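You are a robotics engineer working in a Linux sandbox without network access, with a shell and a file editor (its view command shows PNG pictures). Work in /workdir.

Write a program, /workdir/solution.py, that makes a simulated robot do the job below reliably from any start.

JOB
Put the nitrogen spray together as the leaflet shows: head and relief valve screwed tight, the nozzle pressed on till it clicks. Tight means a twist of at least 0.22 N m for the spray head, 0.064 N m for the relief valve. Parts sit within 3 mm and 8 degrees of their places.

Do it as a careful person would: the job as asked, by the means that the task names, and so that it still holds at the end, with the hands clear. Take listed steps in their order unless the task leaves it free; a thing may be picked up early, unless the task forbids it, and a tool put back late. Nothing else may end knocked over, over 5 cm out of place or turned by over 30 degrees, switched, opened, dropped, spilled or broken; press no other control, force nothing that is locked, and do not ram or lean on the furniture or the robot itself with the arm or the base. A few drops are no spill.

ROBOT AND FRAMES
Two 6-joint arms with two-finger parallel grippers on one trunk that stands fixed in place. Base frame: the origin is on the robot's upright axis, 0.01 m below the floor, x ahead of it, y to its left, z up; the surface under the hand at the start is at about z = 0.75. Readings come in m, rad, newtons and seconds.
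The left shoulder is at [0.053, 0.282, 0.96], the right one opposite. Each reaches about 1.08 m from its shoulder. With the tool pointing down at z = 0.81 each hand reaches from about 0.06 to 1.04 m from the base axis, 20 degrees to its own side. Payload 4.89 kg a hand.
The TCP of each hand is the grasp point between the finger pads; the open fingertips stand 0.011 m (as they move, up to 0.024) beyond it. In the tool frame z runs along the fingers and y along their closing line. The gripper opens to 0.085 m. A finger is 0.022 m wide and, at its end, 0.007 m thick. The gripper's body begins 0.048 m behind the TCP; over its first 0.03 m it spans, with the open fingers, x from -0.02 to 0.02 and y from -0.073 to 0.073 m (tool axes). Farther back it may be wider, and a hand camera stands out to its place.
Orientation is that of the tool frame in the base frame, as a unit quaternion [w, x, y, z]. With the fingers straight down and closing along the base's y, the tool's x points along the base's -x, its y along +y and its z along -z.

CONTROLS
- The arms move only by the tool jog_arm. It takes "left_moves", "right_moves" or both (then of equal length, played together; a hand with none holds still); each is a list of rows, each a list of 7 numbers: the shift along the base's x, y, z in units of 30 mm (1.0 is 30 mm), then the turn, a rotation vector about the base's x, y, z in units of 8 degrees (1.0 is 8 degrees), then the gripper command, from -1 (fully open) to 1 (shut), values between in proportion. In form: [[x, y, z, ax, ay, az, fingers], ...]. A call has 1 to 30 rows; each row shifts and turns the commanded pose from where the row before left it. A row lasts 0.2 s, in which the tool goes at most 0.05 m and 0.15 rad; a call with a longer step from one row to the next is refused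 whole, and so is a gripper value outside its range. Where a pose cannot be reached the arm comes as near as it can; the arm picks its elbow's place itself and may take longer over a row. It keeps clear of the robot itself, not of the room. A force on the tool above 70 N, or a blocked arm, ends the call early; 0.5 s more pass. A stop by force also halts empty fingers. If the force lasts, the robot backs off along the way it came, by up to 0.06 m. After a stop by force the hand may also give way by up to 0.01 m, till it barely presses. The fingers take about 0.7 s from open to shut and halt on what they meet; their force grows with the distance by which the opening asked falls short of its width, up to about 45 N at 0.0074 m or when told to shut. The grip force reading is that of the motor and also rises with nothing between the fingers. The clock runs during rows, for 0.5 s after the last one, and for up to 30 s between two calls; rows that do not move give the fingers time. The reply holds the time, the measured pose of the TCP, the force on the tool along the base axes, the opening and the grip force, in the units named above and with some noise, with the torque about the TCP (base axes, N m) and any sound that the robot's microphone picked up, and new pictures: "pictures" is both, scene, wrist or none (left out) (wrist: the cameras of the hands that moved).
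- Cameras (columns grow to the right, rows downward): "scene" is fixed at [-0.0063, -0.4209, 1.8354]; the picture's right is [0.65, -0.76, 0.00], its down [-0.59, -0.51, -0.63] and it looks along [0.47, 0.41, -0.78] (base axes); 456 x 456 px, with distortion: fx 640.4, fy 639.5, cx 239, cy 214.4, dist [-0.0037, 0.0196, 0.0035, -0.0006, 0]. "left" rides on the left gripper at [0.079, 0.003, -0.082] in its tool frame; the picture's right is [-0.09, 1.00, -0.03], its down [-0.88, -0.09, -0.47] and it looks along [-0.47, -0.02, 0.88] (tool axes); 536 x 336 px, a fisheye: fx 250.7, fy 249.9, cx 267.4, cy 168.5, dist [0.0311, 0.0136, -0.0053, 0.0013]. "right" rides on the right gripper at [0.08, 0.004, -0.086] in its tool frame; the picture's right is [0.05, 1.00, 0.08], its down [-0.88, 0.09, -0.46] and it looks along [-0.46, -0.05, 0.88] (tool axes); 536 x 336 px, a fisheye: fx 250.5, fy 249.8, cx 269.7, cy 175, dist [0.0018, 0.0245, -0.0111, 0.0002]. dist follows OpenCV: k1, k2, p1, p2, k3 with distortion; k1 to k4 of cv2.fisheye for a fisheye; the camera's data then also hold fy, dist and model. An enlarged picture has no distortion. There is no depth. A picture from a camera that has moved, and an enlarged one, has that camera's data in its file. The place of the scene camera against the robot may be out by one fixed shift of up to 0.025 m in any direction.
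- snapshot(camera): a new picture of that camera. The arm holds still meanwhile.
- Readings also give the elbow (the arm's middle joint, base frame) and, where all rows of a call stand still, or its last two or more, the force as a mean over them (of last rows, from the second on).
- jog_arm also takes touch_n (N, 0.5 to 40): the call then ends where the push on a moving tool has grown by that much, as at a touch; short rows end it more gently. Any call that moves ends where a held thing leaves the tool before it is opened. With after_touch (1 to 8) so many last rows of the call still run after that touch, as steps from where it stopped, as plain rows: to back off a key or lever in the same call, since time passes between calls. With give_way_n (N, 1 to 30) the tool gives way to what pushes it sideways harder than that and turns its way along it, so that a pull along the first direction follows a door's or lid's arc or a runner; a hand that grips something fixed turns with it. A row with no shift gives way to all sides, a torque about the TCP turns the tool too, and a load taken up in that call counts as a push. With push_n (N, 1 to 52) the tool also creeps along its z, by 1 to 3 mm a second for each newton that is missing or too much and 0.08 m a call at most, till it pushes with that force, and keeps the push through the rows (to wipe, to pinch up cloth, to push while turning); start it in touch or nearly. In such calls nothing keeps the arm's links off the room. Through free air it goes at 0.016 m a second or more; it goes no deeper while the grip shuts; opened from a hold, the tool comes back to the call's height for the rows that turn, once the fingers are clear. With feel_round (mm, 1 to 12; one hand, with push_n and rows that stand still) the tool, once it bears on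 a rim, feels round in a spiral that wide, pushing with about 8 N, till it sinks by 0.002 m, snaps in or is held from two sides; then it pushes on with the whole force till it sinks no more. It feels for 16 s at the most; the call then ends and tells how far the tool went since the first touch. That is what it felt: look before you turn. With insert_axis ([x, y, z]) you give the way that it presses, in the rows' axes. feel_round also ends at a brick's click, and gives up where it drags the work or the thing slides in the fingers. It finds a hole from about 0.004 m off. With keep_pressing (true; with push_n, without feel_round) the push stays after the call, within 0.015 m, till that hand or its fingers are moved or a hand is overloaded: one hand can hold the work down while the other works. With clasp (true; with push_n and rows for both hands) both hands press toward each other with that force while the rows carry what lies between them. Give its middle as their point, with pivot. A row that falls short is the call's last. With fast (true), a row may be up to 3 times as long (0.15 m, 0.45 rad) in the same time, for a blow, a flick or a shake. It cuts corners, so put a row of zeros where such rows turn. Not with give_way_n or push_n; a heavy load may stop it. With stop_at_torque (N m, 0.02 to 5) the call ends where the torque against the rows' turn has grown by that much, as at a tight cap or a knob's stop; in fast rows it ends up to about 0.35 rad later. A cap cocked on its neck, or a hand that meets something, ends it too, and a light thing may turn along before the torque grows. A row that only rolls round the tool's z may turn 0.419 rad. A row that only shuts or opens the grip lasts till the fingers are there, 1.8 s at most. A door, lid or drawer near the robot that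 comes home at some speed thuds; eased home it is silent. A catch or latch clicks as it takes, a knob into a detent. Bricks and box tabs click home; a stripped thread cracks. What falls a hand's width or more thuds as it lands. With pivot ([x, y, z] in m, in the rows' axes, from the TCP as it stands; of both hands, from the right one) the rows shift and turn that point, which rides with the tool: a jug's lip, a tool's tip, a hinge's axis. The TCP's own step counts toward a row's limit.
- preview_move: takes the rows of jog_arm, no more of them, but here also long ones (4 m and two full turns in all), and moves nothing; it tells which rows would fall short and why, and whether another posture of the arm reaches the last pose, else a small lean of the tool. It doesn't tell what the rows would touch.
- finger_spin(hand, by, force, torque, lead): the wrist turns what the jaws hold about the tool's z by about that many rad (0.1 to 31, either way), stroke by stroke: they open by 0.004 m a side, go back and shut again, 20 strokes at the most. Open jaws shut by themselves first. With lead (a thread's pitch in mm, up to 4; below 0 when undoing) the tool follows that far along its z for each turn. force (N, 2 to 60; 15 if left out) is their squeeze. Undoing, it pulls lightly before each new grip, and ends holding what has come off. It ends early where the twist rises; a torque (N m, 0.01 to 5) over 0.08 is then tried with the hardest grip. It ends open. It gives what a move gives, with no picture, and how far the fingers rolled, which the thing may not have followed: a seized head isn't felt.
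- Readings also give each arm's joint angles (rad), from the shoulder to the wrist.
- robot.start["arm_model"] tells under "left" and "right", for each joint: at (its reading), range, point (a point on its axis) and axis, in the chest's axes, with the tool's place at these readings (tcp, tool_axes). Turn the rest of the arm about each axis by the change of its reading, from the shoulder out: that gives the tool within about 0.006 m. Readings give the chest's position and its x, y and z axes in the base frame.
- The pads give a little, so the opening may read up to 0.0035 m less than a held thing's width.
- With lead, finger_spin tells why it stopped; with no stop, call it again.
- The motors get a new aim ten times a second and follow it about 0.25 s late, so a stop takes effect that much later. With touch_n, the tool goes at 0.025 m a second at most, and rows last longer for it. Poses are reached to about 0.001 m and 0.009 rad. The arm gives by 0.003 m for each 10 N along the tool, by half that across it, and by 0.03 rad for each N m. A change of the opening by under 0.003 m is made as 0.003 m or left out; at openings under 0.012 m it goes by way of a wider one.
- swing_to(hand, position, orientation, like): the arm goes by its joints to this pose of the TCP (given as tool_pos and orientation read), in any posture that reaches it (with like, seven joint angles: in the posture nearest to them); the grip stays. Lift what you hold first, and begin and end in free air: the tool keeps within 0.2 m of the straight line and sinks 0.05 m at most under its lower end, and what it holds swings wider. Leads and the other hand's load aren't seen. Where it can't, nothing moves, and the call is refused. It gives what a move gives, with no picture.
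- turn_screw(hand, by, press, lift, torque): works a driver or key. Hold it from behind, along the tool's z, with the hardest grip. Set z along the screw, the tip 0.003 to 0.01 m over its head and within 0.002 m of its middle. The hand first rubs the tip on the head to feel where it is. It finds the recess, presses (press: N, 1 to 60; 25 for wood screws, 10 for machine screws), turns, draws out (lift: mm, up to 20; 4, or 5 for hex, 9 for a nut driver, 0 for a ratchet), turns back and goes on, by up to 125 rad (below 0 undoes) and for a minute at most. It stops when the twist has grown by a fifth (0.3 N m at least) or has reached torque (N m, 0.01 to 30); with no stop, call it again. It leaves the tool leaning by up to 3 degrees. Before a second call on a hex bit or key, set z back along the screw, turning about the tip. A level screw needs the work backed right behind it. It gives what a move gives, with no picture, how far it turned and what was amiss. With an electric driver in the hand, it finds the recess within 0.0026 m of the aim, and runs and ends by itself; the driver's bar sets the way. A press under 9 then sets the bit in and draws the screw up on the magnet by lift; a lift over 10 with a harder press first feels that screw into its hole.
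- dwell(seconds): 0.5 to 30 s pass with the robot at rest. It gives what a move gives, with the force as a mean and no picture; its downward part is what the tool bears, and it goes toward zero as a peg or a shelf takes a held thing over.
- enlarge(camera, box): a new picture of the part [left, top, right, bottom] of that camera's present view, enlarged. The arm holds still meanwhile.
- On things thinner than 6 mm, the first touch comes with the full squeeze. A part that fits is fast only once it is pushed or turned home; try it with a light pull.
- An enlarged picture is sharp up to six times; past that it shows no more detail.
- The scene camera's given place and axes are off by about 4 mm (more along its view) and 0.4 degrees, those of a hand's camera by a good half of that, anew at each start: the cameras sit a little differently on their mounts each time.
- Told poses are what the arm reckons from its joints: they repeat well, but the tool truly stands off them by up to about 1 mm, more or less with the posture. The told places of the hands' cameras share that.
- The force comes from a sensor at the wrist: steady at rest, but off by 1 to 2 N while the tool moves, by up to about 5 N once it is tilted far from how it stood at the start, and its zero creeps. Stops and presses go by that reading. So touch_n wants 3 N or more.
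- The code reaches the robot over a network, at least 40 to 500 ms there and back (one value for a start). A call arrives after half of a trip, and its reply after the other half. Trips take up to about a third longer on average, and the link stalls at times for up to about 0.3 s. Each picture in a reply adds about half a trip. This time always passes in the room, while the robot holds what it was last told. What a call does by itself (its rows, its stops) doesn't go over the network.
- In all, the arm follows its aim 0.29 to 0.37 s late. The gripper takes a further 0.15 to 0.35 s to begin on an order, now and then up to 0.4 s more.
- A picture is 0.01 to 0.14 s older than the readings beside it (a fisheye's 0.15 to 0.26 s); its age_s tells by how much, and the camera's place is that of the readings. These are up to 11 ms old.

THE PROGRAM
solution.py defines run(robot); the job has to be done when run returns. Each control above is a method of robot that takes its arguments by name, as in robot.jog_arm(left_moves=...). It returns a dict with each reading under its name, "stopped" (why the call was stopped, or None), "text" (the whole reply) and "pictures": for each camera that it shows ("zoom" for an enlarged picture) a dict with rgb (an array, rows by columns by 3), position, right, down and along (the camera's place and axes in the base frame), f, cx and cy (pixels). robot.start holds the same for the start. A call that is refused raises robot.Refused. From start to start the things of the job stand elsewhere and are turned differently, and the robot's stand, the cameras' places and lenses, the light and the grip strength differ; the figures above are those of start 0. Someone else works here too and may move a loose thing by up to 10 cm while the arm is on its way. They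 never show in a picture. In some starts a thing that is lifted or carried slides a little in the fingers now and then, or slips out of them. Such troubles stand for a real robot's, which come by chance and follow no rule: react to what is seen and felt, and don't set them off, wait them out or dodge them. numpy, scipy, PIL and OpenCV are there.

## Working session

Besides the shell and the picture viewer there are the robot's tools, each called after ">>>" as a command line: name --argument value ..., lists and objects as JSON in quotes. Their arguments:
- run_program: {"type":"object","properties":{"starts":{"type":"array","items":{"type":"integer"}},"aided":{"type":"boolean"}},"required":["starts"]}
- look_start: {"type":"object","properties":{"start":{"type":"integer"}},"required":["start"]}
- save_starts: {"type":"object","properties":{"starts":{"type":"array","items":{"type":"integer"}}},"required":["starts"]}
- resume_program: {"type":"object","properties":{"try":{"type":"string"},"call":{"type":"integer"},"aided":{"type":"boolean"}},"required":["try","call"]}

Start 0 reads:
time_s: 0.0
left_tool_pos: [0.5777, 0.2591, 1.1152]
left_orientation: [0.0, 0.0, 1.0, 0.0]
left_contact_force: [0.0, 0.0, 0.0]
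left_wrist_torque: [0.0, 0.0, 0.0]
left_gripper_width: 0.085
left_finger_force: 0.1
left_joint angles: [0.052, 0.08, 0.0, 1.557, 1.639, 1.571, 0.051]
left_elbow: [0.094, 0.411, 1.384]
right_tool_pos: [0.5223, -0.2033, 1.1424]
right_orientation: [0.001, 0.0, 1.0, 0.0]
right_contact_force: [0.0, 0.0, 0.0]
right_wrist_torque: [0.0, 0.0, 0.0]
right_gripper_width: 0.085
right_finger_force: 0.2
right_joint angles: [0.173, 0.002, 0.0, 1.573, 1.574, 1.571, 0.173]
right_elbow: [0.0591, -0.4129, 1.3851]
chest position: [0.0001, 0.0, 0.9599]
chest axes: [[1.0, -0.0001, 0.0], [0.0001, 1.0, 0.0], [0.0, 0.0, 1.0]]
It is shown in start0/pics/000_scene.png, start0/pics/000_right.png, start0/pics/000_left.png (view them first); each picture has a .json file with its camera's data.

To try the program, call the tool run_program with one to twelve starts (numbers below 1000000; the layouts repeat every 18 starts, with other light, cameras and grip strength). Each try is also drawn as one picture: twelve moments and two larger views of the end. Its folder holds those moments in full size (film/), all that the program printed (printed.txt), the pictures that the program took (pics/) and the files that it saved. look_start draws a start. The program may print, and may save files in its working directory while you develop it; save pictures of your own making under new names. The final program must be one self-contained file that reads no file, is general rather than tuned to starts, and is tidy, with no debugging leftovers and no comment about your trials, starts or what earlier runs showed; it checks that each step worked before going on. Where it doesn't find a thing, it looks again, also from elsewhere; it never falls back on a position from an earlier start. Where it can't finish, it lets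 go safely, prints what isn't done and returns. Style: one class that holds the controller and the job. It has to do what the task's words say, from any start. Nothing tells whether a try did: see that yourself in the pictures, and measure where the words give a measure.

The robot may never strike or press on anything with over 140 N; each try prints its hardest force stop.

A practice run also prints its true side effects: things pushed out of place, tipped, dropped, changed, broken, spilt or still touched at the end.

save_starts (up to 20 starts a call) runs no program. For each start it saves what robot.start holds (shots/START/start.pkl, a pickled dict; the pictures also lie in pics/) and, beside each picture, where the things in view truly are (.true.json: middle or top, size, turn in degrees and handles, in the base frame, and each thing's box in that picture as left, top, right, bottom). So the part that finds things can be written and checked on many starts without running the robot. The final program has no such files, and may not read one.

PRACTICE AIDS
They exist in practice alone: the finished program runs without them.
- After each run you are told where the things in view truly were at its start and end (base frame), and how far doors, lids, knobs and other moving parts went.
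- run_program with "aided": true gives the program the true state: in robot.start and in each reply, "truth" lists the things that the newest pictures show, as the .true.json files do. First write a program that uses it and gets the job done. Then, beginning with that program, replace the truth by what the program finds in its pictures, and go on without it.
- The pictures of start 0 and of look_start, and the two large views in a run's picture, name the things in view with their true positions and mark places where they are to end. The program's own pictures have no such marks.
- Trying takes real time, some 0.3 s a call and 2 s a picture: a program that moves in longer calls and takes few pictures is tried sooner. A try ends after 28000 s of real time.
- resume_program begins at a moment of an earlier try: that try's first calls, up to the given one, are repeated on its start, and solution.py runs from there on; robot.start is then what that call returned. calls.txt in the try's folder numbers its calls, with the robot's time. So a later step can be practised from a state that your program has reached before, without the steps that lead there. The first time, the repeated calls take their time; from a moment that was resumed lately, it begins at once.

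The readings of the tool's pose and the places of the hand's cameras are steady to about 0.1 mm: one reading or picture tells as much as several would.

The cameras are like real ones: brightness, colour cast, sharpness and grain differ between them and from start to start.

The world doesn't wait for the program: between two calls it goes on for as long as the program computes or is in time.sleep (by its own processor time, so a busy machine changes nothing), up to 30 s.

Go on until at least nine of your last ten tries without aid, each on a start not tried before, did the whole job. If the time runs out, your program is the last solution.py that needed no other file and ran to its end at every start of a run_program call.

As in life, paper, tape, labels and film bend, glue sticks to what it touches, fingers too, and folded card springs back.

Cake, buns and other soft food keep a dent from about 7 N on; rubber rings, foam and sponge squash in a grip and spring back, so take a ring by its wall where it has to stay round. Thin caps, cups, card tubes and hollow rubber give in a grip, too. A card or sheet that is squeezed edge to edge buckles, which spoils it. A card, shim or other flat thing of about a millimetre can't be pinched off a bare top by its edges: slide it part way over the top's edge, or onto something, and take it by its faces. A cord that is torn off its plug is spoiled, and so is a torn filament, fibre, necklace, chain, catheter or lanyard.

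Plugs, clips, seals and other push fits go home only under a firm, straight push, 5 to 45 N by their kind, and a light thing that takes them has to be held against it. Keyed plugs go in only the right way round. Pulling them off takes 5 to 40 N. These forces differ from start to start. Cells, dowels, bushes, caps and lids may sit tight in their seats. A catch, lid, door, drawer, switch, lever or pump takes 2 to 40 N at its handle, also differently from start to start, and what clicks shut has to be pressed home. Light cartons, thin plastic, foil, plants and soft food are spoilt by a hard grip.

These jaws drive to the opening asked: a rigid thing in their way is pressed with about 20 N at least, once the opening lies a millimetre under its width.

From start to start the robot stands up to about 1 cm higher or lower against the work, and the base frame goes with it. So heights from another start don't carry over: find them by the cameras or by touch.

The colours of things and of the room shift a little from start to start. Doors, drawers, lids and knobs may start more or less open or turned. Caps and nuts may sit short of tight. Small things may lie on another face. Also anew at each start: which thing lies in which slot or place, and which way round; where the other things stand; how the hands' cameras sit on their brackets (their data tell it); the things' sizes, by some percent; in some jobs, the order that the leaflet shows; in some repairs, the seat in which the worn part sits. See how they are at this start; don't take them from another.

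```bash
cd /workdir; ls -laR . | head -50; cat start0/pics/*.json; nproc; python3 -c "import cv2, scipy, numpy; print(cv2.__version__, scipy.__version__, numpy.__version__)"; python3 --version
```

```text
.:
total 16
drwxr-xr-x  4 agent agent 4096 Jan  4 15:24 .
drwxr-xr-x 22 root  root  4096 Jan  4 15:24 ..
drwxr-xr-x  2 agent agent 4096 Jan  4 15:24 pics
drwxr-xr-x  3 agent agent 4096 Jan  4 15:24 start0

./pics:
total 8
drwxr-xr-x 2 agent agent 4096 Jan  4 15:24 .
drwxr-xr-x 4 agent agent 4096 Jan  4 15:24 ..

./start0:
total 12
drwxr-xr-x 3 agent agent 4096 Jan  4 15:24 .
drwxr-xr-x 4 agent agent 4096 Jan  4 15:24 ..
drwxr-xr-x 2 agent agent 4096 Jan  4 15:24 pics

./start0/pics:
total 740
drwxr-xr-x 2 agent agent   4096 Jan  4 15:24 .
drwxr-xr-x 3 agent agent   4096 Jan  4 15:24 ..
-rw-r--r-- 1 agent agent    273 Jan  1  1970 000_left.json
-rw-r--r-- 1 agent agent 232763 Jan  1  1970 000_left.png
-rw-r--r-- 1 agent agent    276 Jan  1  1970 000_right.json
-rw-r--r-- 1 agent agent 218205 Jan  1  1970 000_right.png
-rw-r--r-- 1 agent agent    276 Jan  1  1970 000_scene.json
-rw-r--r-- 1 agent agent 280280 Jan  1  1970 000_scene.png
{"position": [0.499, 0.262, 1.1972], "right": [0.0925, 0.9954, 0.0268], "down": [0.8781, -0.0942, 0.4691], "along": [0.4694, -0.0199, -0.8828], "f": 250.7, "cx": 267.4, "cy": 168.5, "fy": 249.9, "dist": [0.0311, 0.0136, -0.0053, 0.0013], "model": "fisheye", "age_s": 0.163}{"position": [0.4422, -0.1986, 1.2284], "right": [-0.0536, 0.9953, -0.0805], "down": [0.8836, 0.0848, 0.4605], "along": [0.4652, -0.0464, -0.884], "f": 250.5, "cx": 269.7, "cy": 175.0, "fy": 249.8, "dist": [0.0018, 0.0245, -0.0111, 0.0002], "model": "fisheye", "age_s": 0.231}{"position": [-0.0063, -0.4209, 1.8354], "right": [0.654, -0.7565, 0.0], "down": [-0.5894, -0.5096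, -0.6268], "along": [0.4742, 0.41, -0.7791], "f": 640.4, "cx": 239.0, "cy": 214.4, "fy": 639.5, "dist": [-0.0037, 0.0196, 0.0035, -0.0006, 0], "model": "radial", "age_s": 0.024}2
4.12.0 1.16.1 2.3.5
Python 3.13.15
```

View /workdir/start0/pics/000_scene.png

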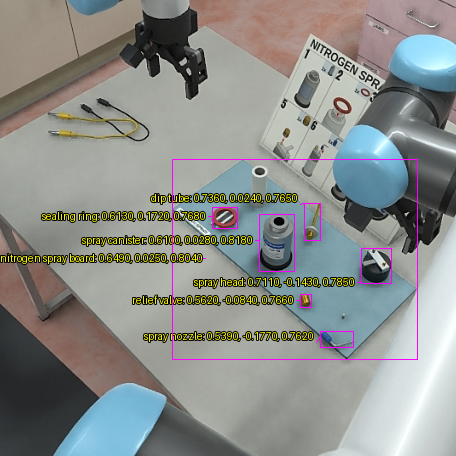

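View /workdir/start0/pics/000_right.png

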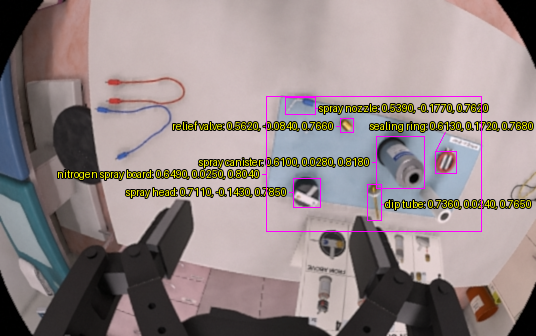

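View /workdir/start0/pics/000_left.png

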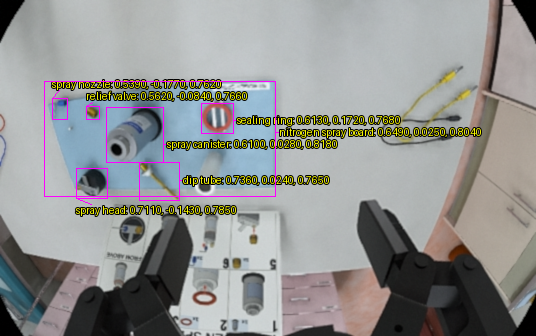

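>>> save_starts --starts '[0,1,2,3,4,5,6,7,8,9,10,11,12,13,14,15,16,17]'

```text
shots/0: start.pkl, pics/000_scene.true.json, pics/000_right.true.json, pics/000_left.true.json
shots/1: start.pkl, pics/000_scene.true.json, pics/000_right.true.json, pics/000_left.true.json
shots/2: start.pkl, pics/000_scene.true.json, pics/000_right.true.json, pics/000_left.true.json
shots/3: start.pkl, pics/000_scene.true.json, pics/000_right.true.json, pics/000_left.true.json
shots/4: start.pkl, pics/000_scene.true.json, pics/000_right.true.json, pics/000_left.true.json
shots/5: start.pkl, pics/000_scene.true.json, pics/000_right.true.json, pics/000_left.true.json
shots/6: start.pkl, pics/000_scene.true.json, pics/000_right.true.json, pics/000_left.true.json
shots/7: start.pkl, pics/000_scene.true.json, pics/000_right.true.json, pics/000_left.true.json
shots/8: start.pkl, pics/000_scene.true.json, pics/000_right.true.json, pics/000_left.true.json
shots/9: start.pkl, pics/000_scene.true.json, pics/000_right.true.json, pics/000_left.true.json
shots/10: start.pkl, pics/000_scene.true.json, pics/000_right.true.json, pics/000_left.true.json
shots/11: start.pkl, pics/000_scene.true.json, pics/000_right.true.json, pics/000_left.true.json
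shots/12: start.pkl, pics/000_scene.true.json, pics/000_right.true.json, pics/000_left.true.json
shots/13: start.pkl, pics/000_scene.true.json, pics/000_right.true.json, pics/000_left.true.json
shots/14: start.pkl, pics/000_scene.true.json, pics/000_right.true.json, pics/000_left.true.json
shots/15: start.pkl, pics/000_scene.true.json, pics/000_right.true.json, pics/000_left.true.json
shots/16: start.pkl, pics/000_scene.true.json, pics/000_right.true.json, pics/000_left.true.json
shots/17: start.pkl, pics/000_scene.true.json, pics/000_right.true.json, pics/000_left.true.json
```

>>> look_start --start 1

```text
time_s: 0.0
left_tool_pos: [0.631, 0.2854, 1.1168]
left_orientation: [0.0, 0.0, 1.0, 0.0]
left_contact_force: [0.0, 0.0, 0.0]
left_wrist_torque: [0.0, 0.0, 0.0]
left_gripper_width: 0.0852
left_finger_force: 0.0
left_joint angles: [0.0, 0.188, 0.0, 1.431, 1.62, 1.571, 0.0]
left_elbow: [0.1388, 0.4129, 1.3778]
right_tool_pos: [0.6017, -0.2611, 1.0522]
right_orientation: [0.0, 0.0, 1.0, 0.0]
right_contact_force: [0.0, 0.0, 0.0]
right_wrist_torque: [0.0, 0.0, 0.0]
right_gripper_width: 0.0852
right_finger_force: 0.1
right_joint angles: [0.045, 0.155, 0.0, 1.635, 1.791, 1.571, 0.045]
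right_elbow: [0.1251, -0.4098, 1.3801]
chest position: [0.0001, 0.0003, 0.96]
chest axes: [[1.0, -0.0001, 0.0], [0.0001, 1.0, 0.0], [0.0, 0.0, 1.0]]
pictures: runs/002_start1/pics/000_scene.png, runs/002_start1/pics/000_right.png, runs/002_start1/pics/000_left.png
```

```bash
cd /workdir; ls -R shots/0; cat shots/0/pics/000_scene.true.json; echo; python3 -c "
import pickle
d=pickle.load(open('shots/0/start.pkl','rb'))
for k,v in d.items():
    if k=='pictures':
        for c,p in v.items():
            print(c,{a:(b if a!='rgb' else b.shape) for a,b in p.items()})
    else: print(k,v)
"
```

```text
shots/0:
pics
start.pkl

shots/0/pics:
000_left.json
000_left.png
000_left.true.json
000_right.json
000_right.png
000_right.true.json
000_scene.json
000_scene.png
000_scene.true.json
{"time_s": 0.0, "things": [{"name": "sealing ring", "centre": [0.613, 0.172, 0.768], "size": [0.055, 0.055, 0.005], "yaw": -94.0, "tilt": 0, "foot_top_z": [0.765, 0.77], "box": [212, 207, 237, 228]}, {"name": "dip tube", "centre": [0.736, 0.024, 0.765], "size": [0.03, 0.03, 0.115], "yaw": -65.0, "tilt": 80, "foot_top_z": [0.74, 0.79], "box": [304, 203, 320, 240]}, {"name": "spray head", "centre": [0.711, -0.143, 0.785], "size": [0.056, 0.066, 0.056], "yaw": 67.0, "tilt": 0, "foot_top_z": [0.758, 0.813], "box": [361, 248, 391, 283]}, {"name": "relief valve", "centre": [0.562, -0.084, 0.766], "size": [0.018, 0.018, 0.022], "yaw": -128.0, "tilt": 92, "foot_top_z": [0.757, 0.776], "box": [300, 294, 311, 307]}, {"name": "spray nozzle", "centre": [0.539, -0.177, 0.762], "size": [0.043, 0.013, 0.047], "yaw": -11.0, "tilt": 90, "foot_top_z": [0.753, 0.771], "box": [320, 331, 353, 347]}, {"name": "spray canister", "centre": [0.61, 0.028, 0.818], "size": [0.067, 0.067, 0.12], "yaw": -95.0, "tilt": 0, "foot_top_z":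 [0.758, 0.877], "box": [259, 214, 294, 271]}, {"name": "nitrogen spray board", "centre": [0.649, 0.025, 0.804], "size": [0.496, 0.218, 0.109], "yaw": -95.0, "tilt": 0, "foot_top_z": [0.75, 0.859], "box": [172, 159, 417, 359]}]}
stopped None
text time_s: 0.0
left_tool_pos: [0.5777, 0.2591, 1.1152]
left_orientation: [0.0, 0.0, 1.0, 0.0]
left_contact_force: [0.0, 0.0, 0.0]
left_wrist_torque: [0.0, 0.0, 0.0]
left_gripper_width: 0.085
left_finger_force: 0.1
left_joint angles: [0.052, 0.08, 0.0, 1.557, 1.639, 1.571, 0.051]
left_elbow: [0.094, 0.411, 1.384]
right_tool_pos: [0.5223, -0.2033, 1.1424]
right_orientation: [0.001, 0.0, 1.0, 0.0]
right_contact_force: [0.0, 0.0, 0.0]
right_wrist_torque: [0.0, 0.0, 0.0]
right_gripper_width: 0.085
right_finger_force: 0.2
right_joint angles: [0.173, 0.002, 0.0, 1.573, 1.574, 1.571, 0.173]
right_elbow: [0.0591, -0.4129, 1.3851]
chest position: [0.0001, 0.0, 0.9599]
chest axes: [[1.0, -0.0001, 0.0], [0.0001, 1.0, 0.0], [0.0, 0.0, 1.0]]
time_s 0.0
left_tool_pos [0.5777, 0.2591, 1.1152]
left_orientation [0.0, 0.0, 1.0, 0.0]
left_contact_force [0.0, 0.0, 0.0]
left_wrist_torque [0.0, 0.0, 0.0]
left_gripper_width 0.085
left_finger_force 0.1
left_joint angles [0.052, 0.08, 0.0, 1.557, 1.639, 1.571, 0.051]
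left_elbow [0.094, 0.411, 1.384]
right_tool_pos [0.5223, -0.2033, 1.1424]
right_orientation [0.001, 0.0, 1.0, 0.0]
right_contact_force [0.0, 0.0, 0.0]
right_wrist_torque [0.0, 0.0, 0.0]
right_gripper_width 0.085
right_finger_force 0.2
right_joint angles [0.173, 0.002, 0.0, 1.573, 1.574, 1.571, 0.173]
right_elbow [0.0591, -0.4129, 1.3851]
chest position [0.0001, 0.0, 0.9599]
chest axes [[1.0, -0.0001, 0.0], [0.0001, 1.0, 0.0], [0.0, 0.0, 1.0]]
scene {'position': array([-0.0063, -0.4209,  1.8354]), 'right': array([ 0.654 , -0.7565,  0.    ]), 'down': array([-0.5894, -0.5096, -0.6268]), 'along': array([ 0.4742,  0.41  , -0.7791]), 'f': 640.4, 'cx': 239.0, 'cy': 214.4, 'fy': 639.5, 'dist': array([-0.0037,  0.0196,  0.0035, -0.0006,  0.    ]), 'model': 'radial', 'age_s': 0.024, 'rgb': (456, 456, 3)}
right {'position': array([ 0.4422, -0.1986,  1.2284]), 'right': array([-0.0536,  0.9953, -0.0805]), 'down': array([0.8836, 0.0848, 0.4605]), 'along': array([ 0.4652, -0.0464, -0.884 ]), 'f': 250.5, 'cx': 269.7, 'cy': 175.0, 'fy': 249.8, 'dist': array([ 0.0018,  0.0245, -0.0111,  0.0002]), 'model': 'fisheye', 'age_s': 0.231, 'rgb': (336, 536, 3)}
left {'position': array([0.499 , 0.262 , 1.1972]), 'right': array([0.0925, 0.9954, 0.0268]), 'down': array([ 0.8781, -0.0942,  0.4691]), 'along': array([ 0.4694, -0.0199, -0.8828]), 'f': 250.7, 'cx': 267.4, 'cy': 168.5, 'fy': 249.9, 'dist': array([ 0.0311,  0.0136, -0.0053,  0.0013]), 'model': 'fisheye', 'age_s': 0.163, 'rgb': (336, 536, 3)}
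arm_model {'left': {'at': [0.05166, 0.08063, 0.0, 1.55753, 1.63817, 1.5708, 0.05149], 'range': [[-2.96706, 2.96706], [-1.65806, 1.95477], [0.0, 0.0], [0.03491, 2.86234], [-1.15192, 4.76475], [-2.96706, 2.96706], [-3.05433, 3.05433]], 'point': [[0.06, 0.42, 0.0], [0.0529, 0.2822, 0.0], [0.0529, 0.2822, 0.0], [0.0938, 0.4112, 0.4236], [0.4844, 0.391, 0.3972], [0.4778, 0.2642, 0.3972], [0.5777, 0.259, 0.2972]], 'axis': [[0.0, 0.0, -1.0], [0.0517, 0.9987, 0.0], [0.0, 0.0, 0.0], [0.0517, 0.9987, 0.0], [-0.0517, -0.9987, 0.0], [0.9987, -0.0517, -0.0001], [0.0001, 0.0001, 1.0]], 'slides': [False, False, False, False, False, False, False], 'tcp': [0.5777, 0.259, 0.1551], 'tool_axes': [[-1.0, 0.0003, 0.0001], [0.0003, 1.0, -0.0001], [-0.0001, -0.0001, -1.0]]}, 'right': {'at': [0.17314, 0.00105, 0.0, 1.57184, 1.57464, 1.57149, 0.17261], 'range': [[-2.96706, 2.96706], [-1.65806, 1.95477], [0.0, 0.0], [0.03491, 2.86234], [-1.15192, 4.76475], [-2.96706, 2.96706], [-3.05433, 3.05433]], 'point': [[0.06, -0.42, 0.0], [0.0362, -0.2841, 0.0], [0.0362, -0.2841, 0.0], [0.0592, -0.413, 0.425], [0.4454, -0.3455, 0.4242], [0.4235, -0.2204, 0.4242], [0.5222, -0.2032, 0.3244]], 'axis': [[0.0, 0.0, 1.0], [-0.1722, 0.9851, 0.0], [0.0, 0.0, 0.0], [-0.1722, 0.9851, 0.0], [0.1722, -0.9851, 0.0], [-0.9851, -0.1722, -0.0018], [0.0019, -0.0004, -1.0]], 'slides': [False, False, False, False, False, False, False], 'tcp': [0.5224, -0.2033, 0.1823], 'tool_axes': [[-1.0, -0.0005, -0.0019], [-0.0005, 1.0, -0.0004], [0.0019, -0.0004, -1.0]]}}
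```

View /workdir/runs/002_start1/pics/000_scene.png

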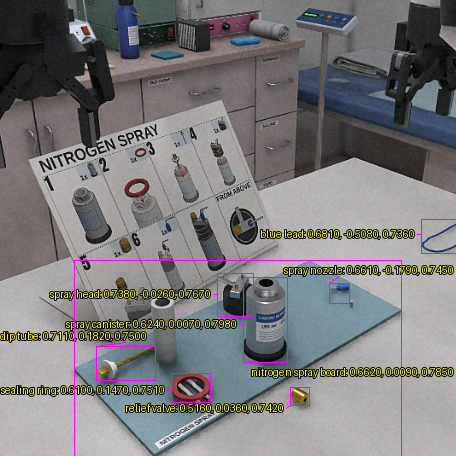

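```bash
cd /workdir; mkdir -p dev view; cat > dev/mont.py <<'E'
import pickle, numpy as np, json
from PIL import Image
for cam in ['scene','left','right']:
    ims=[pickle.load(open(f'shots/{s}/start.pkl','rb'))['pictures'][cam]['rgb'] for s in range(18)]
    for k in range(2):
        rows=[np.hstack(ims[k*9+r*3:k*9+r*3+3]) for r in range(3)]
        Image.fromarray(np.vstack(rows)).save(f'view/m_{cam}{k}.png')
for s in range(18):
    d=pickle.load(open(f'shots/{s}/start.pkl','rb'))
    print('==',s,d['pictures']['scene']['position'],d['pictures']['scene']['f'],d['left_tool_pos'],d['right_tool_pos'],[ (d['pictures'][c]['rgb'].shape,d['pictures'][c]['f'],d['pictures'][c].get('model')) for c in ['left','right']])
    th={}
    for c in ['scene','left','right']:
        for t in json.load(open(f'shots/{s}/pics/000_{c}.true.json'))['things']:
            th[t['name']]=t
    for n,t in sorted(th.items()):
        print('  ',n,t['centre'],t['size'],t['yaw'],t['tilt'],t['foot_top_z'],{k:v for k,v in t.items() if k not in('name','centre','size','yaw','tilt','foot_top_z','box')})
E
python3 dev/mont.py
```

```text
== 0 [-0.0063 -0.4209  1.8354] 640.4 [0.5777, 0.2591, 1.1152] [0.5223, -0.2033, 1.1424] [((336, 536, 3), 250.7, 'fisheye'), ((336, 536, 3), 250.5, 'fisheye')]
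   dip tube [0.736, 0.024, 0.765] [0.03, 0.03, 0.115] -65.0 80 [0.74, 0.79] {}
   nitrogen spray board [0.649, 0.025, 0.804] [0.496, 0.218, 0.109] -95.0 0 [0.75, 0.859] {}
   relief valve [0.562, -0.084, 0.766] [0.018, 0.018, 0.022] -128.0 92 [0.757, 0.776] {}
   sealing ring [0.613, 0.172, 0.768] [0.055, 0.055, 0.005] -94.0 0 [0.765, 0.77] {}
   spray canister [0.61, 0.028, 0.818] [0.067, 0.067, 0.12] -95.0 0 [0.758, 0.877] {}
   spray head [0.711, -0.143, 0.785] [0.056, 0.066, 0.056] 67.0 0 [0.758, 0.813] {}
   spray nozzle [0.539, -0.177, 0.762] [0.043, 0.013, 0.047] -11.0 90 [0.753, 0.771] {}
== 1 [0.0494 0.4943 1.3335] 640.4 [0.631, 0.2854, 1.1168] [0.6017, -0.2611, 1.0522] [((336, 536, 3), 210.6, 'fisheye'), ((336, 536, 3), 231.2, 'fisheye')]Traceback (most recent call last):
  File "/workdir/dev/mont.py", line 16, in <module>
    print('  ',n,t['centre'],t['size'],t['yaw'],t['tilt'],t['foot_top_z'],{k:v for k,v in t.items() if k not in('name','centre','size','yaw','tilt','foot_top_z','box')})
                             ~^^^^^^^^
KeyError: 'size'
```

```bash
cd /workdir; sed -i "s/print('  ',n,t\['centre'\].*/print('  ',n,*[v for k,v in t.items() if k not in ('name','box')]) if 'lead' not in n else print('  ',n,t['centre'])/" dev/mont.py; python3 dev/mont.py
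```

```text
== 0 [-0.0063 -0.4209  1.8354] 640.4 [0.5777, 0.2591, 1.1152] [0.5223, -0.2033, 1.1424] [((336, 536, 3), 250.7, 'fisheye'), ((336, 536, 3), 250.5, 'fisheye')]
   dip tube [0.736, 0.024, 0.765] [0.03, 0.03, 0.115] -65.0 80 [0.74, 0.79]
   nitrogen spray board [0.649, 0.025, 0.804] [0.496, 0.218, 0.109] -95.0 0 [0.75, 0.859]
   relief valve [0.562, -0.084, 0.766] [0.018, 0.018, 0.022] -128.0 92 [0.757, 0.776]
   sealing ring [0.613, 0.172, 0.768] [0.055, 0.055, 0.005] -94.0 0 [0.765, 0.77]
   spray canister [0.61, 0.028, 0.818] [0.067, 0.067, 0.12] -95.0 0 [0.758, 0.877]
   spray head [0.711, -0.143, 0.785] [0.056, 0.066, 0.056] 67.0 0 [0.758, 0.813]
   spray nozzle [0.539, -0.177, 0.762] [0.043, 0.013, 0.047] -11.0 90 [0.753, 0.771]
== 1 [0.0494 0.4943 1.3335] 640.4 [0.631, 0.2854, 1.1168] [0.6017, -0.2611, 1.0522] [((336, 536, 3), 210.6, 'fisheye'), ((336, 536, 3), 231.2, 'fisheye')]
   black lead [0.644, 0.521, 0.736]
   blue lead [0.681, -0.508, 0.736]
   dip tube [0.711, 0.182, 0.75] [0.028, 0.028, 0.11] -170.0 83 [0.729, 0.771]
   nitrogen spray board [0.662, 0.009, 0.785] [0.474, 0.208, 0.104] -87.0 0 [0.733, 0.837]
   relief valve [0.516, 0.036, 0.742] [0.017, 0.017, 0.021] 8.0 92 [0.733, 0.75]
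   sealing ring [0.61, 0.147, 0.751] [0.052, 0.052, 0.005] -96.0 0 [0.748, 0.753]
   spray canister [0.624, 0.007, 0.798] [0.064, 0.064, 0.115] -87.0 0 [0.741, 0.855]
   spray head [0.738, -0.026, 0.767] [0.053, 0.063, 0.053] -54.0 0 [0.741, 0.794]
   spray nozzle [0.661, -0.179, 0.745] [0.041, 0.012, 0.045] 153.0 90 [0.736, 0.754]
== 2 [1.1937 0.6502 1.404 ] 467.5 [0.6224, 0.3455, 1.1417] [0.5441, -0.1346, 1.1256] [((336, 536, 3), 240.2, 'fisheye'), ((336, 536, 3), 231.9, 'fisheye')]
   dip tube [0.591, -0.068, 0.759] [0.028, 0.028, 0.108] 57.0 88 [0.738, 0.78]
   nitrogen spray leaflet [0.448, 0.04, 0.87] [0.389, 0.178, 0.246] 87.0 0 [0.747, 0.993]
   relief valve [0.783, 0.358, 0.755] [0.017, 0.017, 0.021] -14.0 92 [0.743, 0.767]
   sealing ring [0.76, -0.053, 0.764] [0.051, 0.051, 0.005] 87.0 0 [0.762, 0.766]
   spray canister [0.74, 0.083, 0.811] [0.064, 0.064, 0.113] 92.0 0 [0.754, 0.867]
   spray head [0.632, 0.172, 0.78] [0.052, 0.062, 0.052] 5.0 0 [0.754, 0.806]
   spray nozzle [0.844, 0.189, 0.751] [0.04, 0.012, 0.045] -120.0 90 [0.742, 0.76]
== 3 [ 1.2058 -0.8637  1.5408] 615.4 [0.5413, 0.256, 1.1107] [0.5468, -0.123, 1.0529] [((336, 536, 3), 253.7, 'fisheye'), ((336, 536, 3), 229.2, 'fisheye')]
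   dip tube [0.666, -0.051, 0.756] [0.03, 0.03, 0.116] 89.0 88 [0.732, 0.779]
   nitrogen spray board [0.744, -0.007, 0.797] [0.499, 0.22, 0.11] 94.0 0 [0.742, 0.852]
   nitrogen spray leaflet [0.477, -0.071, 0.874] [0.418, 0.192, 0.264] 94.0 0 [0.742, 1.007]
   relief valve [0.816, 0.156, 0.759] [0.018, 0.018, 0.022] 38.0 92 [0.747, 0.772]
   sealing ring [0.799, -0.15, 0.761] [0.055, 0.055, 0.005] -81.0 0 [0.758, 0.763]
   spray canister [0.783, -0.005, 0.811] [0.068, 0.068, 0.121] 94.0 0 [0.75, 0.871]
   spray head [0.724, 0.184, 0.778] [0.056, 0.066, 0.056] -153.0 0 [0.75, 0.806]
   spray nozzle [0.812, 0.207, 0.755] [0.043, 0.013, 0.048] -130.0 90 [0.746, 0.764]
== 4 [ 1.2918 -0.7268  1.7034] 565.1 [0.6115, 0.282, 1.1235] [0.5534, -0.266, 1.0315] [((336, 536, 3), 246.2, 'fisheye'), ((336, 536, 3), 247.0, 'fisheye')]
   blue lead [0.667, 0.446, 0.741]
   dip tube [0.636, 0.037, 0.754] [0.028, 0.028, 0.107] 18.0 83 [0.734, 0.775]
   nitrogen spray board [0.746, -0.036, 0.789] [0.463, 0.204, 0.102] 101.0 0 [0.738, 0.84]
   nitrogen spray leaflet [0.461, -0.088, 0.87] [0.418, 0.192, 0.264] 103.0 0 [0.738, 1.002]
   relief valve [0.866, 0.072, 0.746] [0.017, 0.017, 0.02] 170.0 92 [0.737, 0.755]
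   sealing ring [0.82, -0.159, 0.755] [0.051, 0.051, 0.005] 95.0 0 [0.753, 0.757]
   spray canister [0.783, -0.028, 0.801] [0.063, 0.063, 0.112] 101.0 0 [0.745, 0.857]
   spray head [0.666, 0.147, 0.771] [0.052, 0.062, 0.052] 159.0 0 [0.745, 0.797]
   spray nozzle [0.78, -0.109, 0.749] [0.04, 0.012, 0.044] 30.0 90 [0.741, 0.758]
== 5 [1.1234 0.7001 1.3317] 420.7 [0.4746, 0.299, 1.0965] [0.5428, -0.1377, 1.1201] [((336, 536, 3), 246.1, 'fisheye'), ((336, 536, 3), 237.5, 'fisheye')]
   dip tube [0.654, 0.0, 0.755] [0.029, 0.029, 0.112] -82.0 88 [0.738, 0.771]
   nitrogen spray leaflet [0.453, 0.094, 0.872] [0.411, 0.188, 0.26] 88.0 0 [0.742, 1.001]
   relief valve [0.745, 0.205, 0.758] [0.017, 0.017, 0.021] -111.0 92 [0.749, 0.767]
   sealing ring [0.787, -0.023, 0.76] [0.053, 0.053, 0.005] -77.0 0 [0.757, 0.762]
   spray head [0.618, 0.205, 0.776] [0.054, 0.064, 0.054] -23.0 0 [0.75, 0.803]
   spray nozzle [0.871, 0.106, 0.746] [0.042, 0.012, 0.046] -3.0 90 [0.737, 0.755]
== 6 [0.1847 0.3911 1.5434] 560.4 [0.5951, 0.3292, 1.0882] [0.6, -0.1962, 1.0914] [((336, 536, 3), 235.1, 'fisheye'), ((336, 536, 3), 250.0, 'fisheye')]
   black lead [0.624, 0.554, 0.749]
   black plug [0.53, 0.606, 0.753] [0.013, 0.013, 0.045] -146.0 90 [0.746, 0.76]
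   dip tube [0.828, 0.028, 0.758] [0.028, 0.028, 0.108] -30.0 88 [0.737, 0.78]
   nitrogen spray board [0.728, 0.012, 0.797] [0.466, 0.205, 0.103] -77.0 0 [0.746, 0.849]
   relief valve [0.706, -0.052, 0.762] [0.017, 0.017, 0.021] 159.0 92 [0.752, 0.772]
   sealing ring [0.649, 0.136, 0.763] [0.051, 0.051, 0.005] 104.0 0 [0.761, 0.766]
   spray canister [0.692, 0.003, 0.81] [0.063, 0.063, 0.113] -77.0 0 [0.754, 0.866]
   spray head [0.768, 0.101, 0.78] [0.052, 0.062, 0.052] -56.0 0 [0.754, 0.806]
   spray nozzle [0.615, -0.172, 0.75] [0.04, 0.012, 0.045] -141.0 90 [0.742, 0.759]
   yellow lead [0.472, 0.469, 0.749]
   yellow plug [0.435, 0.589, 0.753] [0.013, 0.013, 0.065] 124.0 90 [0.746, 0.76]
== 7 [ 1.1289 -0.673   1.834 ] 640.4 [0.5188, 0.2123, 1.1002] [0.5282, -0.188, 1.0632] [((336, 536, 3), 231.3, 'fisheye'), ((336, 536, 3), 251.8, 'fisheye')]
   dip tube [0.687, -0.105, 0.751] [0.03, 0.03, 0.116] -128.0 83 [0.729, 0.773]
   nitrogen spray board [0.728, -0.048, 0.788] [0.5, 0.22, 0.11] 94.0 0 [0.733, 0.843]
   nitrogen spray leaflet [0.475, 0.025, 0.866] [0.42, 0.193, 0.265] 91.0 0 [0.733, 0.998]
   relief valve [0.86, -0.029, 0.742] [0.018, 0.018, 0.022] 106.0 92 [0.733, 0.751]
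   sealing ring [0.784, -0.191, 0.751] [0.055, 0.055, 0.005] -78.0 0 [0.749, 0.754]
   spray canister [0.768, -0.045, 0.801] [0.068, 0.068, 0.121] 94.0 0 [0.741, 0.862]
   spray head [0.651, 0.12, 0.769] [0.056, 0.066, 0.056] -106.0 0 [0.741, 0.797]
   spray nozzle [0.768, 0.08, 0.745] [0.043, 0.013, 0.048] -84.0 90 [0.736, 0.755]
== 8 [ 1.1565 -0.1804  1.5023] 447.9 [0.5498, 0.4587, 1.0675] [0.4737, -0.0172, 1.1388] [((336, 536, 3), 234.6, 'fisheye'), ((336, 536, 3), 243.9, 'fisheye')]
   blue lead [0.592, 0.653, 0.745]
   blue plug [0.588, 0.763, 0.749] [0.013, 0.013, 0.049] -172.0 90 [0.742, 0.756]
   dip tube [0.64, 0.372, 0.76] [0.03, 0.03, 0.115] 115.0 83 [0.738, 0.782]
   nitrogen spray leaflet [0.473, 0.092, 0.874] [0.417, 0.191, 0.263] 96.0 0 [0.742, 1.006]
   relief valve [0.731, 0.303, 0.759] [0.018, 0.018, 0.022] -123.0 92 [0.75, 0.769]
   sealing ring [0.774, 0.039, 0.761] [0.055, 0.055, 0.005] -77.0 0 [0.758, 0.763]
   spray canister [0.74, 0.179, 0.811] [0.068, 0.068, 0.12] 99.0 0 [0.75, 0.871]
   spray head [0.635, 0.303, 0.778] [0.056, 0.066, 0.056] 172.0 0 [0.75, 0.806]
   spray nozzle [0.718, 0.248, 0.755] [0.043, 0.013, 0.048] 172.0 90 [0.746, 0.764]
== 9 [0.3339 0.6375 1.3291] 477.6 [0.5663, 0.2222, 1.1217] [0.5186, -0.2119, 1.092] [((336, 536, 3), 241.1, 'fisheye'), ((336, 536, 3), 258.9, 'fisheye')]
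   dip tube [0.858, -0.066, 0.753] [0.028, 0.028, 0.11] -109.0 88 [0.735, 0.772]
   relief valve [0.578, 0.061, 0.749] [0.017, 0.017, 0.021] 93.0 92 [0.737, 0.761]
   sealing ring [0.658, 0.146, 0.758] [0.052, 0.052, 0.005] -50.0 0 [0.756, 0.761]
   spray canister [0.697, 0.014, 0.806] [0.065, 0.065, 0.115] -78.0 0 [0.748, 0.863]
   spray head [0.77, 0.05, 0.775] [0.053, 0.063, 0.053] -16.0 0 [0.748, 0.801]
   spray nozzle [0.693, -0.162, 0.752] [0.041, 0.012, 0.045] 81.0 90 [0.744, 0.761]
== 10 [ 1.214  -0.6232  1.8556] 593.8 [0.5906, 0.216, 1.0959] [0.5451, -0.2456, 1.12] [((336, 536, 3), 221.4, 'fisheye'), ((336, 536, 3), 243.3, 'fisheye')]
   dip tube [0.646, -0.122, 0.762] [0.029, 0.029, 0.112] 49.0 78 [0.734, 0.789]
   nitrogen spray leaflet [0.485, -0.063, 0.874] [0.398, 0.183, 0.252] 94.0 0 [0.748, 0.999]
   relief valve [0.824, 0.176, 0.764] [0.017, 0.017, 0.021] -22.0 92 [0.754, 0.774]
   sealing ring [0.81, -0.178, 0.766] [0.053, 0.053, 0.005] 97.0 0 [0.763, 0.768]
   spray canister [0.782, -0.039, 0.814] [0.066, 0.066, 0.117] 95.0 0 [0.756, 0.873]
   spray head [0.667, -0.045, 0.783] [0.054, 0.064, 0.054] -161.0 0 [0.756, 0.81]
   spray nozzle [0.876, 0.018, 0.752] [0.042, 0.013, 0.046] 176.0 90 [0.743, 0.761]
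== 11 [1.2202 0.3825 1.5015] 432.3 [0.5232, 0.2011, 1.1272] [0.6103, -0.3193, 1.0433] [((336, 536, 3), 237.1, 'fisheye'), ((336, 536, 3), 230.8, 'fisheye')]
   dip tube [0.553, -0.11, 0.743] [0.03, 0.03, 0.116] 155.0 83 [0.721, 0.765]
   nitrogen spray board [0.699, -0.092, 0.788] [0.498, 0.219, 0.11] 83.0 0 [0.733, 0.842]
   nitrogen spray leaflet [0.429, -0.069, 0.864] [0.417, 0.191, 0.263] 88.0 0 [0.733, 0.996]
   relief valve [0.839, 0.032, 0.742] [0.018, 0.018, 0.022] 66.0 92 [0.729, 0.754]
   sealing ring [0.733, -0.243, 0.751] [0.055, 0.055, 0.005] -102.0 0 [0.749, 0.754]
   spray canister [0.739, -0.097, 0.801] [0.068, 0.068, 0.121] 83.0 0 [0.741, 0.861]
   spray head [0.638, 0.048, 0.769] [0.056, 0.066, 0.056] 45.0 0 [0.741, 0.797]
   spray nozzle [0.716, 0.024, 0.745] [0.043, 0.013, 0.048] 55.0 90 [0.736, 0.754]
== 12 [ 0.2052 -0.2383  1.6025] 584.7 [0.5176, 0.2144, 1.1349] [0.585, -0.1999, 1.1114] [((336, 536, 3), 230.4, 'fisheye'), ((336, 536, 3), 230.6, 'fisheye')]
   dip tube [0.784, 0.05, 0.754] [0.028, 0.028, 0.11] -131.0 81 [0.73, 0.778]
   red lead [0.52, -0.44, 0.741]
   relief valve [0.585, 0.057, 0.749] [0.017, 0.017, 0.021] 167.0 0 [0.738, 0.759]
   sealing ring [0.687, 0.194, 0.756] [0.052, 0.052, 0.005] 82.0 0 [0.753, 0.758]
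   spray canister [0.671, 0.057, 0.803] [0.064, 0.064, 0.114] -102.0 0 [0.746, 0.86]
   spray head [0.725, -0.156, 0.772] [0.053, 0.063, 0.053] -6.0 0 [0.746, 0.799]
   spray nozzle [0.536, -0.121, 0.742] [0.041, 0.012, 0.045] 130.0 90 [0.734, 0.751]
== 13 [ 1.1498 -0.7113  1.4418] 459.2 [0.5399, 0.1486, 1.0751] [0.6197, -0.367, 1.0791] [((336, 536, 3), 246.4, 'fisheye'), ((336, 536, 3), 227.0, 'fisheye')]
   black lead [0.758, -0.569, 0.752]
   black plug [0.694, -0.651, 0.756] [0.014, 0.014, 0.047] -24.0 90 [0.749, 0.763]
   dip tube [0.691, -0.05, 0.766] [0.029, 0.029, 0.111] 164.0 83 [0.745, 0.787]
   nitrogen spray board [0.756, -0.057, 0.802] [0.48, 0.211, 0.106] 89.0 0 [0.749, 0.854]
   nitrogen spray leaflet [0.487, -0.098, 0.881] [0.419, 0.192, 0.265] 84.0 0 [0.749, 1.013]
   relief valve [0.875, -0.143, 0.757] [0.017, 0.017, 0.021] -29.0 92 [0.748, 0.766]
   sealing ring [0.802, -0.196, 0.767] [0.053, 0.053, 0.005] -96.0 0 [0.764, 0.769]
   spray canister [0.795, -0.057, 0.815] [0.065, 0.065, 0.116] 89.0 0 [0.756, 0.873]
   spray head [0.694, -0.132, 0.783] [0.054, 0.064, 0.054] 161.0 0 [0.756, 0.81]
   spray nozzle [0.799, 0.035, 0.761] [0.041, 0.012, 0.046] -57.0 90 [0.752, 0.77]
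== 14 [ 0.5054 -0.541   1.4254] 545.5 [0.6373, 0.1858, 1.0774] [0.5238, -0.2002, 1.1187] [((336, 536, 3), 257.4, 'fisheye'), ((336, 536, 3), 234.7, 'fisheye')]
   black lead [0.775, 0.427, 0.745]
   black plug [0.666, 0.46, 0.749] [0.013, 0.013, 0.045] -135.0 90 [0.742, 0.756]
   dip tube [0.886, -0.048, 0.759] [0.028, 0.028, 0.108] -4.0 83 [0.739, 0.78]
   relief valve [0.791, -0.021, 0.758] [0.017, 0.017, 0.02] 157.0 92 [0.75, 0.767]
   sealing ring [0.747, 0.026, 0.76] [0.051, 0.051, 0.005] -97.0 0 [0.757, 0.762]
   spray canister [0.772, -0.11, 0.806] [0.063, 0.063, 0.113] -81.0 0 [0.75, 0.862]
   spray head [0.824, 0.126, 0.776] [0.052, 0.062, 0.052] 2.0 0 [0.75, 0.802]
   spray nozzle [0.679, -0.138, 0.747] [0.04, 0.012, 0.045] -44.0 90 [0.738, 0.755]
   yellow lead [0.55, 0.434, 0.745]
== 15 [1.002  0.4412 1.5563] 452.4 [0.534, 0.1715, 1.1178] [0.6534, -0.2827, 1.0348] [((336, 536, 3), 257.0, 'fisheye'), ((336, 536, 3), 247.7, 'fisheye')]
   black lead [0.725, -0.498, 0.747]
   black plug [0.718, -0.608, 0.75] [0.014, 0.014, 0.046] -13.0 90 [0.744, 0.757]
   dip tube [0.685, -0.033, 0.784] [0.028, 0.028, 0.108] 70.0 55 [0.737, 0.831]
   nitrogen spray board [0.742, 0.013, 0.795] [0.467, 0.206, 0.103] 89.0 0 [0.744, 0.846]
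   nitrogen spray leaflet [0.498, -0.065, 0.871] [0.403, 0.185, 0.255] 95.0 0 [0.744, 0.998]
   relief valve [0.819, 0.116, 0.759] [0.017, 0.017, 0.021] 21.0 92 [0.75, 0.769]
   sealing ring [0.788, -0.126, 0.761] [0.051, 0.051, 0.005] -98.0 0 [0.759, 0.763]
   spray canister [0.779, 0.012, 0.808] [0.064, 0.064, 0.113] 89.0 0 [0.751, 0.864]
   spray head [0.675, 0.003, 0.777] [0.052, 0.062, 0.052] 2.0 0 [0.751, 0.804]
   spray nozzle [0.878, -0.084, 0.748] [0.04, 0.012, 0.045] 100.0 90 [0.739, 0.757]
   yellow lead [0.84, -0.528, 0.747]
== 16 [ 0.6415 -0.4132  1.5449] 525.5 [0.6683, 0.3401, 1.0885] [0.6003, -0.1885, 1.1184] [((336, 536, 3), 223.6, 'fisheye'), ((336, 536, 3), 226.4, 'fisheye')]
   black lead [0.701, 0.492, 0.745]
   black plug [0.624, 0.575, 0.748] [0.014, 0.014, 0.047] -12.0 87 [0.74, 0.756]
   dip tube [0.828, 0.129, 0.757] [0.028, 0.028, 0.109] -154.0 83 [0.732, 0.783]
   nitrogen spray board [0.779, -0.032, 0.792] [0.468, 0.206, 0.103] -76.0 0 [0.74, 0.844]
   relief valve [0.697, 0.182, 0.756] [0.017, 0.017, 0.021] -114.0 92 [0.746, 0.766]
   sealing ring [0.699, 0.091, 0.758] [0.052, 0.052, 0.005] -77.0 0 [0.755, 0.76]
   spray canister [0.743, -0.041, 0.805] [0.064, 0.064, 0.113] -76.0 0 [0.748, 0.861]
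   spray head [0.82, 0.003, 0.774] [0.052, 0.062, 0.052] -17.0 0 [0.748, 0.8]
   spray nozzle [0.692, -0.184, 0.748] [0.04, 0.012, 0.045] 110.0 90 [0.74, 0.757]
   yellow lead [0.557, 0.405, 0.743]
   yellow plug [0.509, 0.513, 0.747] [0.014, 0.014, 0.067] 34.0 90 [0.74, 0.755]
== 17 [1.2243 0.3142 1.5864] 466.9 [0.6586, 0.2405, 1.0697] [0.6742, -0.2933, 1.079] [((336, 536, 3), 266.8, 'fisheye'), ((336, 536, 3), 233.7, 'fisheye')]
   dip tube [0.65, -0.173, 0.746] [0.029, 0.029, 0.112] -44.0 83 [0.724, 0.769]
   nitrogen spray board [0.776, -0.042, 0.79] [0.482, 0.212, 0.106] 88.0 0 [0.737, 0.843]
   nitrogen spray leaflet [0.506, -0.07, 0.869] [0.418, 0.192, 0.264] 87.0 0 [0.737, 1.001]
   relief valve [0.915, 0.053, 0.746] [0.017, 0.017, 0.021] -83.0 92 [0.737, 0.755]
   sealing ring [0.819, -0.188, 0.755] [0.053, 0.053, 0.005] -96.0 0 [0.752, 0.757]
   spray canister [0.814, -0.043, 0.803] [0.066, 0.066, 0.117] 88.0 0 [0.745, 0.861]
   spray head [0.71, 0.01, 0.772] [0.054, 0.064, 0.054] -8.0 0 [0.745, 0.799]
   spray nozzle [0.781, 0.021, 0.749] [0.042, 0.013, 0.046] 63.0 90 [0.74, 0.758]
```

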